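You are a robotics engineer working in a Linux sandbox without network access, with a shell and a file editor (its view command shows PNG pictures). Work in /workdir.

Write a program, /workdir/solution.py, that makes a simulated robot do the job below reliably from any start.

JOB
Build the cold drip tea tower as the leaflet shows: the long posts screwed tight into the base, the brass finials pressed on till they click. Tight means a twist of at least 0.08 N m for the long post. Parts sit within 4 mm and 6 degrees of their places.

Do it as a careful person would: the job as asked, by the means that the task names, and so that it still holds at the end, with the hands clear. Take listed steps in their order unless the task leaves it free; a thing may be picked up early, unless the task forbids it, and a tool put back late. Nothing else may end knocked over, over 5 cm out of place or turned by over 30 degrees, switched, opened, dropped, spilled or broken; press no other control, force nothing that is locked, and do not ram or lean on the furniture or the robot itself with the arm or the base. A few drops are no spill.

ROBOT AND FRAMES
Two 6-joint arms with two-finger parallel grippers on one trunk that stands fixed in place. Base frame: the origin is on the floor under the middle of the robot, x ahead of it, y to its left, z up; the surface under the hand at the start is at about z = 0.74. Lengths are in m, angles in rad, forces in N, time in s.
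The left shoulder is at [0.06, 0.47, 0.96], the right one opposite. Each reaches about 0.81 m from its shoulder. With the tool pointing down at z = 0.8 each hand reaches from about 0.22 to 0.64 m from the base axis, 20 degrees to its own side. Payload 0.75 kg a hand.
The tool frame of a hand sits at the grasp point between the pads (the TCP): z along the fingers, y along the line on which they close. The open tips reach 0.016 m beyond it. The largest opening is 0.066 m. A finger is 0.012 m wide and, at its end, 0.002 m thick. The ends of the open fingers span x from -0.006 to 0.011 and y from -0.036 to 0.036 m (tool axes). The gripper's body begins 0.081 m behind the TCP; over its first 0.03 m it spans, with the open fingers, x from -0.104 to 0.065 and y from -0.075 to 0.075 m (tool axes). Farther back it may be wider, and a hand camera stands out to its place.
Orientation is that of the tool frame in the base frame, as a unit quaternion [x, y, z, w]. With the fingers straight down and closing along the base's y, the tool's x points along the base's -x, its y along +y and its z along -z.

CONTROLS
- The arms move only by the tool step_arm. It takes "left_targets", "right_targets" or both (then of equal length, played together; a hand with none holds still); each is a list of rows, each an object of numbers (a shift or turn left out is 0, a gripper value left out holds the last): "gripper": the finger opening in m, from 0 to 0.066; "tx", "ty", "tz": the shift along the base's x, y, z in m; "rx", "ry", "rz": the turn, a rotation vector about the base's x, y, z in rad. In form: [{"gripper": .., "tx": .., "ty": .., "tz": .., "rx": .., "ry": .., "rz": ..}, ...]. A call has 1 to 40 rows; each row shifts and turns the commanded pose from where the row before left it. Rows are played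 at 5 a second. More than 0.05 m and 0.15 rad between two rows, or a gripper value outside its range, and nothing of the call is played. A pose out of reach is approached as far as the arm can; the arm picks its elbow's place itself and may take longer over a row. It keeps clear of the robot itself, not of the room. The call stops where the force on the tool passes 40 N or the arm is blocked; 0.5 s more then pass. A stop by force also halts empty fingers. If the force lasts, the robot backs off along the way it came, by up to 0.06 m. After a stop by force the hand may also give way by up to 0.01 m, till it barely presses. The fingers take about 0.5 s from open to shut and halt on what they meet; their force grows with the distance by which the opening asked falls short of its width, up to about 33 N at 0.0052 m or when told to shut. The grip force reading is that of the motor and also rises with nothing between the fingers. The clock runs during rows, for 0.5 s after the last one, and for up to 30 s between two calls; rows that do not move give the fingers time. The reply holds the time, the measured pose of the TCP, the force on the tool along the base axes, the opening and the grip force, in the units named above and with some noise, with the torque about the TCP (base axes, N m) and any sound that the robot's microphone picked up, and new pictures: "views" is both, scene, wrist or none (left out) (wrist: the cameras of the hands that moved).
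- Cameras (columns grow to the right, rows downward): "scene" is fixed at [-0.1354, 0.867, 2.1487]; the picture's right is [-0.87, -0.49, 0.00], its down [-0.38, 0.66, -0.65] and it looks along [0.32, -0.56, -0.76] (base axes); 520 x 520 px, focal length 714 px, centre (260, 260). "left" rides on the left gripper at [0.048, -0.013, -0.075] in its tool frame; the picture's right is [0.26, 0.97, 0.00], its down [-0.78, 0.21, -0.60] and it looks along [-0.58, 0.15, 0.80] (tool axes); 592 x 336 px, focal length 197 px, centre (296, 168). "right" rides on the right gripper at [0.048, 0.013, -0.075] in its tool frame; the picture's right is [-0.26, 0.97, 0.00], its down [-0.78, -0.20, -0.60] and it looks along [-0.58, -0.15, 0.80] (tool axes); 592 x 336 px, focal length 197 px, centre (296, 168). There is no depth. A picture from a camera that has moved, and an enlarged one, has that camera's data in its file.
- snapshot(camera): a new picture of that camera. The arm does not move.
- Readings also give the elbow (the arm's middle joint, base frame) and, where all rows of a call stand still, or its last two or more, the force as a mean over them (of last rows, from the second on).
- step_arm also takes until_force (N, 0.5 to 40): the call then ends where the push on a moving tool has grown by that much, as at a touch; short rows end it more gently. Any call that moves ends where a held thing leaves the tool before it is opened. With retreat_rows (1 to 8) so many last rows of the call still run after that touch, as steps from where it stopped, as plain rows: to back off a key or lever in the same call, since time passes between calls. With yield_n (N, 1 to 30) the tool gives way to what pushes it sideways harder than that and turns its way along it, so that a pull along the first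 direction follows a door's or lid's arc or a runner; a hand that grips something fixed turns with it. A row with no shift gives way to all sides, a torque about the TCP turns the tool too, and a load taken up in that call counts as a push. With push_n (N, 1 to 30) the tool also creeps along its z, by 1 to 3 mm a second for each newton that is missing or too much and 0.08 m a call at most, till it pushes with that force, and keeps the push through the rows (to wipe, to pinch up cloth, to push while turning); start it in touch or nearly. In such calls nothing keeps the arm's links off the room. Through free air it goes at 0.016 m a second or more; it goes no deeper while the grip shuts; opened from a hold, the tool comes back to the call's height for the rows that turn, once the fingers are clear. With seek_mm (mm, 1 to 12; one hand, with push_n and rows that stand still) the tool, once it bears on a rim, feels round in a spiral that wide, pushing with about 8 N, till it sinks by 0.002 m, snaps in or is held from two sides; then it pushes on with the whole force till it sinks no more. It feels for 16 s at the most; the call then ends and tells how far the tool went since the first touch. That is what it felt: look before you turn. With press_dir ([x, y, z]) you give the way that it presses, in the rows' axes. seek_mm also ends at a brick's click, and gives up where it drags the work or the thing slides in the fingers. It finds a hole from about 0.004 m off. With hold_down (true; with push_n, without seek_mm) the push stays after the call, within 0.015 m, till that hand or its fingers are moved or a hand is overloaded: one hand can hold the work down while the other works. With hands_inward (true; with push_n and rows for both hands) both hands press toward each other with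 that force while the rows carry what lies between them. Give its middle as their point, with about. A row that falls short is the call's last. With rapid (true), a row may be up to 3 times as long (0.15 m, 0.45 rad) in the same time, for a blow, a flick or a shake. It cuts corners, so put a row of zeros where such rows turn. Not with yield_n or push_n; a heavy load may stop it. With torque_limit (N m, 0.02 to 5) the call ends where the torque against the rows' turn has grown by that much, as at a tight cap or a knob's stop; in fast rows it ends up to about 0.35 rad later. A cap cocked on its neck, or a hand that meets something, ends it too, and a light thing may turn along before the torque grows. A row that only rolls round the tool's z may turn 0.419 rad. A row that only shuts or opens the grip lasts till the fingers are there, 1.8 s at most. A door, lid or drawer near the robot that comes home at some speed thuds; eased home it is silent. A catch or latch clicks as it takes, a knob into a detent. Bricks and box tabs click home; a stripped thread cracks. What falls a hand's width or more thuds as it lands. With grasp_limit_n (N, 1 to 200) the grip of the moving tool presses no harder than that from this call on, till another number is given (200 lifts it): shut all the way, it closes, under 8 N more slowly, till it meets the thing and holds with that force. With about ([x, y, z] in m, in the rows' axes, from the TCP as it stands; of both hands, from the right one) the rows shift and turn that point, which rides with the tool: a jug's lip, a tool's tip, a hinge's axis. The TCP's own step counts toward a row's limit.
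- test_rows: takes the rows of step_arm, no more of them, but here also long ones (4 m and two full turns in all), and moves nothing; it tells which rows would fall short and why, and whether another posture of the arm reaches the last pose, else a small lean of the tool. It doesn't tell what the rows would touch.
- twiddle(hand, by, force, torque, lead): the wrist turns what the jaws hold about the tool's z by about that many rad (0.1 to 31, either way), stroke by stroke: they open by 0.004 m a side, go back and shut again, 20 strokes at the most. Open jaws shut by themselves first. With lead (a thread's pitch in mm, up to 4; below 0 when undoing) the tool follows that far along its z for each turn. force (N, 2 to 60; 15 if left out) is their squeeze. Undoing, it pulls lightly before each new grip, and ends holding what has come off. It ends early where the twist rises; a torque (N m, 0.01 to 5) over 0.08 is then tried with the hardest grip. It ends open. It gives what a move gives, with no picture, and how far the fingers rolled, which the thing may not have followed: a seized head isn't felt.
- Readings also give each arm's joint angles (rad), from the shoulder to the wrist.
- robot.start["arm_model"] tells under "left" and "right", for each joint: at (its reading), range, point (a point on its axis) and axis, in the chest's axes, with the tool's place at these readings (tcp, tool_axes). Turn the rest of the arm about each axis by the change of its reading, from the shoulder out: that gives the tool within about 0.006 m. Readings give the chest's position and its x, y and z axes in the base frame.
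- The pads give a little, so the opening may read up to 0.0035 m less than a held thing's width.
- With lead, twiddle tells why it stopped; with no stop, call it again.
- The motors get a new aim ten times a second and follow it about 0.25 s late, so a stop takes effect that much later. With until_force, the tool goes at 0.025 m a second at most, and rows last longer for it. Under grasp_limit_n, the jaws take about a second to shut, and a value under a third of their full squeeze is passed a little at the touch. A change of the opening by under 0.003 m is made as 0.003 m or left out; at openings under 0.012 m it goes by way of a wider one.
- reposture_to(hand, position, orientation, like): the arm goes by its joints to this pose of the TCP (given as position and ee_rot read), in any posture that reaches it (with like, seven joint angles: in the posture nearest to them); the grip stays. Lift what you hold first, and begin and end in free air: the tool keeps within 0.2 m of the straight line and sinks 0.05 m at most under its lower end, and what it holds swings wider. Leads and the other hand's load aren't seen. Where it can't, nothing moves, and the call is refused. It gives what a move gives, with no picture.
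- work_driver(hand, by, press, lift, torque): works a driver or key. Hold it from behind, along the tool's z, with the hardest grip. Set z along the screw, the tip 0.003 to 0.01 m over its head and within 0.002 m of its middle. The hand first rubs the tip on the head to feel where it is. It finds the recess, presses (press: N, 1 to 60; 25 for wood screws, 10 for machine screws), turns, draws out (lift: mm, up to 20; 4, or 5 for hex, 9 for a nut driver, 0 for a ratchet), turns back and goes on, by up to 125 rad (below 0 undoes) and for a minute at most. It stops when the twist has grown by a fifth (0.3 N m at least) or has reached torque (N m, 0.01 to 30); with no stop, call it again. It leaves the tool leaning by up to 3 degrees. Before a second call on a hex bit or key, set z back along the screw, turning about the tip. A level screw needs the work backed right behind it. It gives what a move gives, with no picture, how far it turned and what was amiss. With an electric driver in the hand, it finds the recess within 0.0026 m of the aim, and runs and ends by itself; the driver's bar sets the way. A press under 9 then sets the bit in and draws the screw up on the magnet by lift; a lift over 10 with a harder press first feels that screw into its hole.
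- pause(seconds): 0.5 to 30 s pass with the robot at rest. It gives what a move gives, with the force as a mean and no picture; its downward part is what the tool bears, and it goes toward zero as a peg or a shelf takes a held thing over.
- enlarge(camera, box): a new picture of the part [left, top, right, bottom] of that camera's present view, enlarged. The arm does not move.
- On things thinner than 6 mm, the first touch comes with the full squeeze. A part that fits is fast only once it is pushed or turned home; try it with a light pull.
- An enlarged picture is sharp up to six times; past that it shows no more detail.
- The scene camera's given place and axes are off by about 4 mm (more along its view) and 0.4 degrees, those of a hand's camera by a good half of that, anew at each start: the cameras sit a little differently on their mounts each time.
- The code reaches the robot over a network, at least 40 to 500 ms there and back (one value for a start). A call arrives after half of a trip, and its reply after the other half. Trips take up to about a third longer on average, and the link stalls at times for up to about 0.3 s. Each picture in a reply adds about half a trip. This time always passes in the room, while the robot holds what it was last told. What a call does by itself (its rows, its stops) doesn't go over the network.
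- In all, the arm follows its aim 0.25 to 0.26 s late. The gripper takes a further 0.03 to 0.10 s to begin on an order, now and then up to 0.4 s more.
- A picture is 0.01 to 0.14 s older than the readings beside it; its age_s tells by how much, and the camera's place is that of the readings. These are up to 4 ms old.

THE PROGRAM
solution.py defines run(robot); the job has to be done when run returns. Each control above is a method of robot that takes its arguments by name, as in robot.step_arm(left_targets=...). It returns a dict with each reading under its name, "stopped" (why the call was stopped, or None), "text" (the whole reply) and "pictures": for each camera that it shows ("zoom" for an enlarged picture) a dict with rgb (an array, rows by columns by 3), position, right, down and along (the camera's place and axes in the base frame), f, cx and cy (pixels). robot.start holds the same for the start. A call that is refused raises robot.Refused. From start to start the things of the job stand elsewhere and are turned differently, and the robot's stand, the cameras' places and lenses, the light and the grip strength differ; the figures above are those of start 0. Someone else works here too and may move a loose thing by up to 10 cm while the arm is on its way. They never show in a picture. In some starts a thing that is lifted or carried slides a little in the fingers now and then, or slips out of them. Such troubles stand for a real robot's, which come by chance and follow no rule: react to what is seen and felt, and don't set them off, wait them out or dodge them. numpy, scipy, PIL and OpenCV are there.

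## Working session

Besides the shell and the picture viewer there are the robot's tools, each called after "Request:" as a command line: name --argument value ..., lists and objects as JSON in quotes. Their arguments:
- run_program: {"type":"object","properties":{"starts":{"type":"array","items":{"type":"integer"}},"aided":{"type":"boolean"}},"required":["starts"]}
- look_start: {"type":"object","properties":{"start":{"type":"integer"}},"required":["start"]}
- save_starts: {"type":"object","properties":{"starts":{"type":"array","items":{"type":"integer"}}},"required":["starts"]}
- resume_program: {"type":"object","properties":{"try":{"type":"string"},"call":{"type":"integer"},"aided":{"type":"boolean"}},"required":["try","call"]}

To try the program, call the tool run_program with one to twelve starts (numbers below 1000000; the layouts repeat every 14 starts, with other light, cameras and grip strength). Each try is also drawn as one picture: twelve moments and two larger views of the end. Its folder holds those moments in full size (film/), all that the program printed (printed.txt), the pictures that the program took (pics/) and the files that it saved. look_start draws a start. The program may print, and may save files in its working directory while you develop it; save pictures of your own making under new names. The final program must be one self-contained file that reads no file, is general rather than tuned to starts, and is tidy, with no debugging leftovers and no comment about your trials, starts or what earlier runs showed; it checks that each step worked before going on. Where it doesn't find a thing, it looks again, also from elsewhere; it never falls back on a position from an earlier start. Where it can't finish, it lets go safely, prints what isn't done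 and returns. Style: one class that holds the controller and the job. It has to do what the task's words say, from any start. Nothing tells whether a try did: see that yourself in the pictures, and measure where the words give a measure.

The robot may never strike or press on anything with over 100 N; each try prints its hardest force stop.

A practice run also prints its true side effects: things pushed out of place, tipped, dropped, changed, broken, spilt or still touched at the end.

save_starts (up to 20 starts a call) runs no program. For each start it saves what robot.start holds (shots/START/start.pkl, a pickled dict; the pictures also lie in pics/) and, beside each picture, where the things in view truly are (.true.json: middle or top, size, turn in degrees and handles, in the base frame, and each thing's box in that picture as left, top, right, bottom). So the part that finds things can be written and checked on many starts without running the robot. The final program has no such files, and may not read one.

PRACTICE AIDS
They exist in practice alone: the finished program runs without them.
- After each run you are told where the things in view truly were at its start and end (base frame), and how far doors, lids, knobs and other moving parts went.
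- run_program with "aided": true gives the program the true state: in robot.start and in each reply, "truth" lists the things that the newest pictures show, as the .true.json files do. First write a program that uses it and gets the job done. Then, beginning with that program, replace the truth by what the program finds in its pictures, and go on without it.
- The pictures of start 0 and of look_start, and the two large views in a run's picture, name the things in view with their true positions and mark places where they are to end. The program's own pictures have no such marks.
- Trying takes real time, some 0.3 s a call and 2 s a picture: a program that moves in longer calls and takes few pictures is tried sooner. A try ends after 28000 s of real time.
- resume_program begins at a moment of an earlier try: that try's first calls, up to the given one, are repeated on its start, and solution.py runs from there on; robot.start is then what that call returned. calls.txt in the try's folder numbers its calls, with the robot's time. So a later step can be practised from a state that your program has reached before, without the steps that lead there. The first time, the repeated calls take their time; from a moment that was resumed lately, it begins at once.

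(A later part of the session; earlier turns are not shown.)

```bash
cd /workdir/dev; cat p3_ctl.py p4_plan.py dbg.py mkp.sh e6.py last.sh
```

```text
class Setback(Exception):
    """A step did not work out."""


class TowerBuilder:
    """Controls both arms and builds the tower."""

    def __init__(self, robot):
        self.robot = robot
        self.now = robot.start
        chest = np.array(self.now["chest position"])
        self.arms = [make_arm(name, self.now["arm_model"][name], chest) for name in HANDS]
        self.left, self.right = self.arms
        self.sounds = []
        self.take_in(self.now)
        for arm in self.arms:
            arm.command = arm.joints
            arm.lens = np.linalg.inv(forward(arm, arm.joints)[0]) @ picture_frame(self.now["pictures"][arm.name])
        self.optics = {name: make_view(picture, None) for name, picture in self.now["pictures"].items()}
        self.scene = Record(name="scene", frame=picture_frame(self.now["pictures"]["scene"]))
        self.parts, self.fixtures = [], []
        self.board, self.leaflet = None, .225
        self.chance = np.random.default_rng(0)

    # ------------------------------------------------------------ talking to the robot

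    def call(self, control, **arguments):
        reply = getattr(self.robot, control)(**arguments)
        if "left_position" in reply:
            self.take_in(reply)
        return reply

    def take_in(self, reply):
        self.now = reply
        for arm in self.arms:
            arm.joints = joints_read(arm, reply)
            arm.width = reply[arm.name + "_width"]
            arm.force = np.array(reply[arm.name + "_contact_force"])
            arm.frame = true_frame(arm, arm.joints)
            if arm.held:
                arm.held.frame = arm.frame @ arm.hold

    def other(self, arm):
        return self.right if arm is self.left else self.left

    # ------------------------------------------------------------ moving

    def send(self, arm, commands, opening=None, **options):
        """Plays joint commands, one a row. Returns why the robot stopped short, if it did."""
        frames = forward(arm, np.vstack([arm.command, commands]))[0]
        rows = []
        for start, goal in zip(frames, frames[1:]):
            twist = twist_between(start, goal)
            pieces = int(max(norm(twist[:3]) / .048, norm(twist[3:]) / .145)) + 1
            rows += [dict(zip(("tx", "ty", "tz", "rx", "ry", "rz"), (twist / pieces).tolist())) for _ in range(pieces)]
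        if opening is not None:
            rows[0]["gripper"] = arm.opening = float(opening)
        arm.command = np.array(commands[-1])
        for k in range(0, len(rows), 40):
            reply = self.call("step_arm", **{arm.name + "_targets": rows[k:k + 40]}, **options)
            if reply["stopped"]:
                return reply["stopped"]
        return None

    def follow(self, arm, path, still=1, learn=True, **options):
        """Drives the joints along a path of readings, leading each by as much as its friction holds it back."""
        start = at = arm.joints
        command, way, commands = arm.command, np.zeros(6), []
        for q in path:
            moves = np.abs(q - at) > .001
            way, at = np.where(moves, np.sign(q - at), way), np.where(moves, q, at)
            command = np.where(way != 0, q - arm.sag + way * arm.play, command)
            commands.append(command)
        stopped = self.send(arm, commands + [command] * still, **options)
        if learn and not stopped:
            self.learn_sag(arm, way * (np.abs(arm.joints - start) > .003), .6)
        return stopped

    def learn_sag(self, arm, way, trust):
        """Updates the sag from where the joints have come to rest after sliding this way."""
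        lag = arm.joints - arm.command
        arm.sag = np.where(way != 0, arm.sag + trust * (lag + way * arm.play - arm.sag), arm.sag)
        arm.sag = np.clip(arm.sag, lag - arm.play - .002, lag + arm.play + .002)

    def line(self, arm, start, goal, step=.02):
        """Joint readings, one a row, along the straight way between two frames."""
        twist = twist_between(start, goal)
        rows = int(max(norm(twist[:3]) / step, norm(twist[3:]) / (5 * step))) + 1
        return inverse(arm, between(start, goal, np.arange(1, rows + 1) / rows))

    def glide(self, arm, goal, step=.01, **options):
        return self.follow(arm, self.line(arm, arm.frame, goal, step), **options)

    def nudge(self, arm, point, shift, step=.004, learn=True, **options):
        """Shifts a point that rides with the tool. The command does not turn, so the arm moves at its finest."""
        start, aim = arm.joints, forward(arm, arm.command)[0]
        lag = start - arm.command
        low, high = np.minimum(arm.sag - arm.play, lag) - lag, np.maximum(arm.sag + arm.play, lag) - lag
        to_joints = np.linalg.inv(jacobian(arm, arm.command))[:, :3]
        to_point = jacobian(arm, start + misreading(arm, start), point - arm.errors[6:9])[:3]
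        rows, move, moves = int(norm(shift) / step) + 1, np.zeros(3), []
        for k in range(1, rows + 1):
            for _ in range(80):
                slide = np.clip(0, to_joints @ move + low, to_joints @ move + high)
                move = move + .5 * (shift * k / rows - to_point @ slide)
            moves.append(move)
        stopped = self.send(arm, solve(arm, shifted(aim, np.array(moves + [move]))), **options)
        if learn and not stopped:
            went = arm.joints - start
            self.learn_sag(arm, np.sign(went) * (np.abs(went) > .002) * (went * slide > 0), .7)
        return stopped

    def swing(self, arm, way, pace):
        """Moves the joints straight from waypoint to waypoint, starting and ending softly."""
        path = [arm.joints[None]]
        for q in way:
            start = path[-1][-1]
            rows = int(np.abs((q - start) * [1.5, 1.5, 1.5, 1, 1, .8]).max() / pace * 1.3) + 2
            t = np.arange(1, rows + 1)[:, None] / rows
            path.append(start + (t - .1 * np.sin(2 * np.pi * t)) * (q - start))
        return self.follow(arm, np.vstack(path[1:]))

    def resync(self, arm):
        """Makes the commanded pose known again."""
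        arm.sag = SAG.copy()
        q = arm.joints - arm.sag
        frame = forward(arm, q)[0]
        self.call("reposture_to", hand=arm.name, position=place(frame).tolist(),
                  orientation=Rotation.from_matrix(frame[:3, :3]).as_quat().tolist(),
                  like=np.insert(arm.sign * q, 2, 0).tolist())
        arm.command = q

    def grip(self, arm, opening, rows=4, **options):
        self.send(arm, [arm.command] * rows, opening=opening, **options)

    # ------------------------------------------------------------ looking

    def camera_of(self, arm):
        return Record(name=arm.name, frame=camera_frame(arm, arm.joints), arm=arm, joints=arm.joints)

    def shoot(self, camera, centre=None, half=None):
        """A new picture, enlarged round the ball of that centre and half size if one is given."""
        whole = self.optics[camera.name]
        whole.camera = camera
        if centre is None:
            picture = self.call("snapshot", camera=camera.name)["pictures"][camera.name]
        else:
            uv, depth = project(whole, centre)
            extent = whole.size * np.clip(half * whole.f / max(depth, .01) / whole.size[1], 1 / 12, .5)
            uv = np.clip(uv, extent, whole.size - extent)
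            picture = self.call("enlarge", camera=camera.name, box=np.r_[uv - extent, uv + extent].tolist())["pictures"]["zoom"]
        view = make_view(picture, camera)
        self.mask_robot(view, centre)
        return view

    def mask_robot(self, view, subject=None):
        """Marks where the arms cover the picture; what lies behind the subject covers nothing of it."""
        eye = place(view.camera.frame)
        corners = np.vstack([lattice(1, 1, 1, 1)[:13], lattice(1, 1, 1, 1)[14:]])
        for arm in self.arms:
            centres, radii = arm_balls(arm, arm.joints, arm.width)
            if arm.name == view.camera.name:
                for sign in (1, -1):
                    hide(view, apply(arm.frame, finger_corners(arm.width, sign)))
                continue
            for centre, radius in zip(centres, radii):
                if subject is None or norm(centre - eye) - radius < norm(subject - eye) + .02:
                    hide(view, centre + (radius + .002) * unit(corners))

    def standing(self):
        """The parts whose places are known well enough to steer by."""
        return [part for part in self.parts if part.sure]

    def calibrate(self, arm, view, search=0.0):
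        """Sharpens the arm's error model with one picture of its camera."""
        camera, parts = view.camera, self.standing()
        slopes = camera_slopes(arm, camera.joints)
        jitter = spread(*[.0004] * 3, *[.0012] * 3)
        doubt = slopes @ arm.doubt @ slopes.T + jitter
        prior = camera.frame
        if search:
            swivel([view], parts, search, search / 7)
        offset = twist_between(prior, camera.frame)
        weight, pull = fit([view], parts, [(camera, doubt)], slack=.012 if search else .005)
        seen = sum(part.seen for part in parts)
        match = sum(part.seen * part.match for part in parts) / max(seen, 1)
        if seen < 60 or match < .55:
            return False
        damping = np.linalg.inv(np.eye(6) + weight @ jitter)
        arm.doubt = np.linalg.inv(np.linalg.inv(arm.doubt) + slopes.T @ damping @ weight @ slopes)
        arm.errors = arm.errors + arm.doubt @ slopes.T @ damping @ (pull + weight @ offset)
        self.take_in(self.now)
        return True

    # ------------------------------------------------------------ keeping clear

    def room_gaps(self, centres, radii, spare=()):
        """Distance from each ball to the table, the leaflet, the next workplace and all things but those spared."""
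        x, y, z = np.moveaxis(centres - self.board, -1, 0)
        off_board = (np.abs(x) > BOARD[0] + radii) | (np.abs(y) > BOARD[1] + radii)
        gaps = np.min([z + BOARD[2] * off_board, self.leaflet + .25 * np.clip(z, 0, .5) - x,
                       np.maximum(.57 - np.abs(y), z - .17)], 0) - radii
        for part in self.parts + self.fixtures:
            if part.frame is not None and not any(part is other for other in (*spare, self.left.held, self.right.held)):
                gaps = np.minimum(gaps, gap_to(part, centres, radii))
        return gaps

    def bulk(self, arm, q):
        """Balls that fill the arm and what it carries."""
        centres, radii = arm_balls(arm, q, arm.width)
        if arm.held:
            balls = arm.held.drawing.balls
            centres = np.concatenate([centres, apply(true_frame(arm, q) @ arm.hold, balls[:, :3])], -2)
            radii = np.r_[radii, balls[:, 3]]
        return centres, radii

    def arm_gaps(self, arm, centres, radii):
        """Distance from each ball to the other arm."""
        other = self.other(arm)
        there, sizes = self.bulk(other, other.joints)
        apart = cdist(centres.reshape(-1, 3), there) - sizes
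        return apart.min(1).reshape(centres.shape[:-1]) - radii

    def clearance(self, arm, q):
        centres, radii = self.bulk(arm, q)
        return np.minimum(self.room_gaps(centres, radii), self.arm_gaps(arm, centres, radii) - .01).min(-1)

    def passable(self, arm, starts, goals, ends):
        """Which straight joint moves keep clear? Near the ends (joints, clearance) less room is asked."""
        starts, goals = np.broadcast_arrays(starts, goals)
        counts = (np.abs((goals - starts) * REACHES).sum(-1) / .025).astype(int) + 2
        q = np.concatenate([np.linspace(a, b, n) for a, b, n in zip(starts, goals, counts)])
        frames = true_frame(arm, q)
        wanted = np.min([gap - .002 + .25 * norm((q - end) * REACHES) for end, gap in ends] + [np.full(len(q), .022)], 0)
        fine = self.clearance(arm, q) > wanted
        if arm.held and arm.held.kind in BRIMFUL:
            fine &= (frames @ arm.hold)[:, 2, 2] > np.cos(.2)
        return np.logical_and.reduceat(fine, np.cumsum(counts) - counts)

    def route(self, arm, goal):
        """Waypoints of a free way to these joints, or None."""
        start = arm.joints
        ends = [(q, self.clearance(arm, q[None])[0]) for q in (start, goal)]
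        if self.passable(arm, start[None], goal[None], ends)[0]:
            return [goal]
        first, last = true_frame(arm, start), true_frame(arm, goal)
        for scatter in (.03, .06, .1, .14):
            vias = between(first, last, np.clip(self.chance.uniform(-.3, 1.3, 120), 0, 1))
            rise = self.chance.uniform(0, 4 * scatter, (120, 1)) * UP
            vias = inverse(arm, shifted(vias, self.chance.normal(0, scatter, (120, 3)) * [1, 1, 0] + rise))
            if not arm.held:
                vias[::3] = start + self.chance.uniform(0, 1, (40, 1)) * (goal - start)
                vias[::3, 1:] += self.chance.uniform(.1, 1, (40, 1)) * (PARKED - vias[::3])[:, 1:]
            vias = vias[margin(arm, vias) > 0]
            vias = vias[self.clearance(arm, vias) > .025][:45]
            if not len(vias):
                continue
            out, back = vias[self.passable(arm, start, vias, ends)], vias[self.passable(arm, vias, goal, ends)]
            pairs = np.array([(a, b) for a in out for b in back]).reshape(-1, 2, 6)
            length = sum(norm((a - b) * REACHES) for a, b in ((start, pairs[:, 0]), (pairs[:, 0], pairs[:, 1]), (pairs[:, 1], goal)))
            pairs = pairs[np.argsort(length + .1 * (pairs[:, 0] != pairs[:, 1]).any(-1))[:80]]
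            for k in range(0, len(pairs), 16):
                for a, b in pairs[k:k + 16][self.passable(arm, pairs[k:k + 16, 0], pairs[k:k + 16, 1], ends)]:
                    return [a, goal] if (a == b).all() else [a, b, goal]
        return None

    def travel(self, arm, goal, may_displace=True):
        """Moves the arm through free air to these joints; the other arm makes way if it has to."""
        other = self.other(arm)
        way = self.route(arm, goal) if self.arm_gaps(arm, *self.bulk(arm, goal)).min() > .03 else None
        if way is None and may_displace and not other.held:
            self.park(other)
            way = self.route(arm, goal)
        if way is None:
            raise Setback(f"the {arm.name} arm finds no free way")
        if self.swing(arm, way, .08 if arm.held else .13):
            self.resync(arm)
            raise Setback(f"the {arm.name} arm was stopped on its way")

    def park(self, arm):
        goal = PARKED * [arm.side, 1, 1, 1, 1, 1]
        if np.abs(arm.joints - goal).max() > .1:
            self.travel(arm, goal, may_displace=False)

    def viewpoint(self, arm, points, distance, elevation, azimuth=None):
        """Joints from which the hand's camera sees the points, near that distance, elevation and (either) azimuth."""
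        count, target = 2500, np.mean(points, 0)
        home = np.arctan2(*(arm.shoulder - target)[1::-1])
        turned, raised = home + self.chance.uniform(-1.7, 1.7, count), self.chance.uniform(.1, 1.55, count)
        far = distance * np.exp(self.chance.uniform(-.15, .7, count))
        axes = tool_axes(turned + np.pi, np.pi / 2 - raised, self.chance.normal(0, 1, count))
        axes = axes @ turn(self.chance.normal(0, .12, (count, 3)))
        eyes = target + far[:, None] * (np.cos(raised)[:, None] * heading(turned) + np.sin(raised)[:, None] * UP)
        q = inverse(arm, pose(eyes - axes @ place(arm.lens), axes))
        cost = 2 * np.abs(np.log(far / distance)) + 1.5 * np.abs(raised - elevation) + .2 * norm((q - arm.joints) * REACHES) / .3
        if azimuth is not None:
            cost += 1.2 * np.abs(np.sin(turned - azimuth))
        keep = np.nonzero(margin(arm, q) > 0)[0]
        keep = keep[np.argsort(cost[keep])[:500]]
        keep = keep[self.clearance(arm, q[keep]) > .025]
        other = self.other(arm)
        centres, radii = arm_balls(other, other.joints, other.width)
        for point in points:
            hidden = blocked(eyes[keep], point, centres, radii + .004)
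            for part in self.parts:
                if part.frame is not None and not part.drawing.clear and gap_to(part, point[None], 0.0)[0] > .003:
                    balls = part.drawing.balls
                    hidden |= blocked(eyes[keep], point, apply(part.frame, balls[:, :3]), balls[:, 3])
            cost[keep] += 6 * hidden / len(points)
        return q[keep[np.argsort(cost[keep])[:4]]]

    def look_from(self, arm, points, distance, elevation, azimuth=None):
        """Brings the hand's camera to a viewpoint. Tells whether it got to one."""
        for q in self.viewpoint(arm, np.atleast_2d(points), distance, elevation, azimuth):
            way = self.route(arm, q)
            if way is not None:
                return not self.swing(arm, way, .13)
        return False


import pickle, time, traceback
from PIL import Image
np.set_printoptions(precision=1,suppress=True,linewidth=200)
def overlay(view,parts,others=()):
    im=view.rgb.clip(0,255).astype(np.uint8).copy()
    cs,_=cv2.findContours(view.hidden,cv2.RETR_LIST,cv2.CHAIN_APPROX_NONE); cv2.drawContours(im,cs,-1,(0,200,255),1)
    for p in parts:
        e=outline(view,p,[o for o in (*parts,*others) if o is not p])
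        for u in project(view,e.points)[0]: im[int(u[1]),int(u[0])]=(0,0,255); im[int(u[1])-1,int(u[0])]=(0,255,0)
    return im
def mkpart(kind,p,R=np.eye(3),sure=True):
    return Record(kind=kind,drawing=DRAWINGS[kind],frame=pose(p,R),sure=sure,seen=0,match=0)
def kit(B):
    B=np.array([B[0],B[1],.75]); P=[mkpart('base',B)]+[mkpart('shelf',B+o) for o in ([-.095,.205,.012],[.085,.305,.012])]
    for y in (-.15,-.22,-.29): P+=[mkpart('long post',B+[.13,y,.007]),mkpart('short post',B+[.035,y,0])]
    return P
KIND={'tea flask':'flask','leaf glass':'glass','water globe':'globe','globe lid':'lid','brass finial':'finial','ring shelf':'shelf','tower base':'base','long post':'long post','short post':'short post'}
ARM0=pickle.load(open('/workdir/shots/0/start.pkl','rb'))['arm_model']
class Dev(TowerBuilder):
    npic=0
    def __init__(s,robot):
        s.log=[]; super().__init__(robot)
    def call(s,control,**kw):
        r=super().call(control,**kw)
        s.log.append((control,kw,{k:v for k,v in r.items() if k!='pictures'},[(a.joints,a.command,a.sag.copy()) for a in s.arms]))
        if 'text' in r:
            extra=[l for l in r['text'].split('\n') if not l.startswith(('t:','left_','right_','chest','left joints','right joints')) and 'has an f' not in l and l.strip() and l.strip()!='taken']
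            if extra or r.get('stopped'): print('  [%d %s]'%(len(s.log),control),r.get('stopped'),extra)
        return r
    def show(s,arm,tag='',goal=None):
        e='' if goal is None else twist_between(goal,arm.frame)*1e3
        print('%d t%.0f'%(len(s.log),s.now['t']),tag,place(arm.frame)*1e3,e,'lag',(arm.joints-arm.command)*1e3,'F',arm.force,'w%.1f'%(arm.width*1e3),s.now[arm.name+'_finger_force'])
    def pic(s,view,parts=None,tag=''):
        s.npic+=1; Image.fromarray(overlay(view,s.parts if parts is None else parts)).save('d%03d_%s%s.png'%(s.npic,view.camera.name,tag))
    def dump(s,name='state.pkl'):
        pickle.dump(dict(arms=s.arms,parts=s.parts,scene=s.scene,log=s.log),open(name,'wb'))
    ncall0=0
    def ckpt(s,tag=''):
        n=s.ncall0+len(s.log); d={k:v for k,v in s.__dict__.items() if k not in('robot','log','now')}
        for v in d['optics'].values(): v.rgb=None; v.slopes={}; v.hidden=None
        pickle.dump(d,open('ck_%d.pkl'%n,'wb')); print('CKPT',n,tag,'t',s.now['t'])
    @classmethod
    def resume(cls,robot,path):
        s=cls.__new__(cls); s.__dict__.update(pickle.load(open(path,'rb'))); s.robot=robot; s.log=[]; s.ncall0=int(path.split('_')[-1][:-4]); s.npic=0
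        for a in s.arms:
            if not hasattr(a,'sag'): a.sag=SAG.copy()
            a.play=make_arm(a.name,ARM0[a.name],np.array([0,0,.96])).play
        for p in s.parts: p.drawing=DRAWINGS[p.kind]
        s.take_in(robot.start if 'left_position' in robot.start else s.call('pause',seconds=.5)); return s
    def truth(s,kind,near=None,cam='scene'):
        T=[t for t in s.call('snapshot',camera=cam)['truth'] if KIND.get(t['name'])==kind]
        if near is not None: T=sorted(T,key=lambda t:norm(np.array(t['centre'])-near))[:1]
        return [(t['centre'],t['yaw'],t['tilt'],t['foot_top_z']) for t in T]
    def true_parts(s,things):
        for t in things:
            k=KIND.get(t['name'])
            if k in ('flask','glass','globe','lid','finial'):
                c=np.array(t['centre']); p=np.array([c[0],c[1],t['foot_top_z'][0]])
                if not any(o.kind==k and norm(place(o.frame)-p)<.02 for o in s.parts): s.parts.append(mkpart(k,p,sure=False))
    def get(s,kind,i=0): return [p for p in s.parts if p.kind==kind][i]
    def az(s,arm,p): return np.arctan2(p[1]-arm.shoulder[1],p[0]-arm.shoulder[0])
    def at(s,arm,p,tilt,daz=0,roll=0): return pose(p,tool_axes(s.az(arm,p)+daz,tilt,roll))
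    def devpark(s,arm): s.swing(arm,[np.array([arm.side*.2,-.75,2.0,0,1.5,0])],.12)
    def devcal(s,arm,B):
        B=np.array([*B,0]); d=unit((B-arm.shoulder)*[1,1,0]); az=s.az(arm,B); S=arm.shoulder*[1,1,0]
        for k,(r,z,da,tilt,daz,roll) in enumerate([(.53,1.03,0,.7,0,2.3),(.42,1.03,-.1,.15,0,0),(.53,1.03,-.25,.7,.2,-2.3),(.5,1.0,.1,.5,.6,.8),(.5,1.0,-.1,.5,-.6,-.8),(.45,1.0,0,.45,0,0)]):
            p=S+r*heading(az+arm.side*-da)+z*UP; q=inverse(arm,s.at(arm,p,tilt,daz,roll))
            s.swing(arm,[q],.14); v=s.shoot(s.camera_of(arm)); F=v.camera.frame
            ok=s.calibrate(arm,v,.12 if k==0 else .06 if k<4 else 0); n=sum(p.seen for p in s.parts)
            print(arm.name,ok,n,'%.2f'%(sum(p.seen*p.match for p in s.parts)/max(n,1)),twist_between(F,v.camera.frame)*1e3)
    def devworld(s,B):
        s.B=np.array([*B,.768]); s.board=np.array([*B,.75]); s.leaflet=.225; s.chance=np.random.default_rng(0)
        s.fixtures=[mkpart('rack',s.board+[.13,y,0]) for y in np.linspace(-.13,-.31,7)]+[mkpart('cup',s.board+[-.085,-.35,0])]
    def devstart(s,B,hands=HANDS):
        s.parts=kit(B); s.devworld(B)
        for arm in s.arms: s.resync(arm)
        for arm in s.arms: s.devpark(arm)
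        for arm in s.arms:
            if arm.name in hands: s.devcal(arm,B); s.devpark(arm)
#!/bin/bash
cd /workdir/dev; cat p0_math.py p1_shapes.py p2_vision.py p3_ctl.py $(ls p[4-8]_*.py 2>/dev/null) dbg.py "$@" > ../solution.py; python3 -c "import ast;ast.parse(open('../solution.py').read())"
def run(robot):
    b=Dev.resume(robot,'/workdir/runs/007_start6/ck_30.pkl'); b.devworld((.435,.01)); b.true_parts(b.call('snapshot',camera='scene')['truth'])
    for a in b.arms: b.resync(a)
    out=[]
    for kind,i,arm,d in (('finial',0,b.left,.13),('lid',0,b.left,.14),('shelf',0,b.left,.2),('flask',0,b.right,.17),('glass',0,b.right,.17),('globe',0,b.right,.19),('cup',0,b.right,.17),('short post',0,b.right,.18),('long post',0,b.right,.22)):
        p=b.fixtures[-1] if kind=='cup' else b.get(kind,i)
        for el,az in ((.1,None),(.7,None)):
            t=time.process_time(); ok=b.look_from(arm,middle(p),d,el,az); cam=b.camera_of(arm); e=place(cam.frame)-middle(p)
            print(kind,ok,'cpu %.1f'%(time.process_time()-t),'d %.3f el %.2f'%(norm(e),np.arcsin(e[2]/norm(e))),arm.joints)
            v=b.shoot(cam); F=cam.frame; ok=b.calibrate(arm,v); print('  cal',ok,sum(q.seen for q in b.standing()),twist_between(F,cam.frame)*1e3)
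            cam=b.camera_of(arm); z=b.shoot(cam,middle(p),max(p.drawing.height*.65,p.drawing.radius*.9)); out.append((kind,p.frame,z)); b.pic(z,[p],kind.replace(' ',''))
        if kind=='shelf': b.park(arm)
    pickle.dump(out,open('views.pkl','wb'))
#!/bin/bash
ls -d /workdir/runs/*/ | tail -${1:-1} | head -1
```

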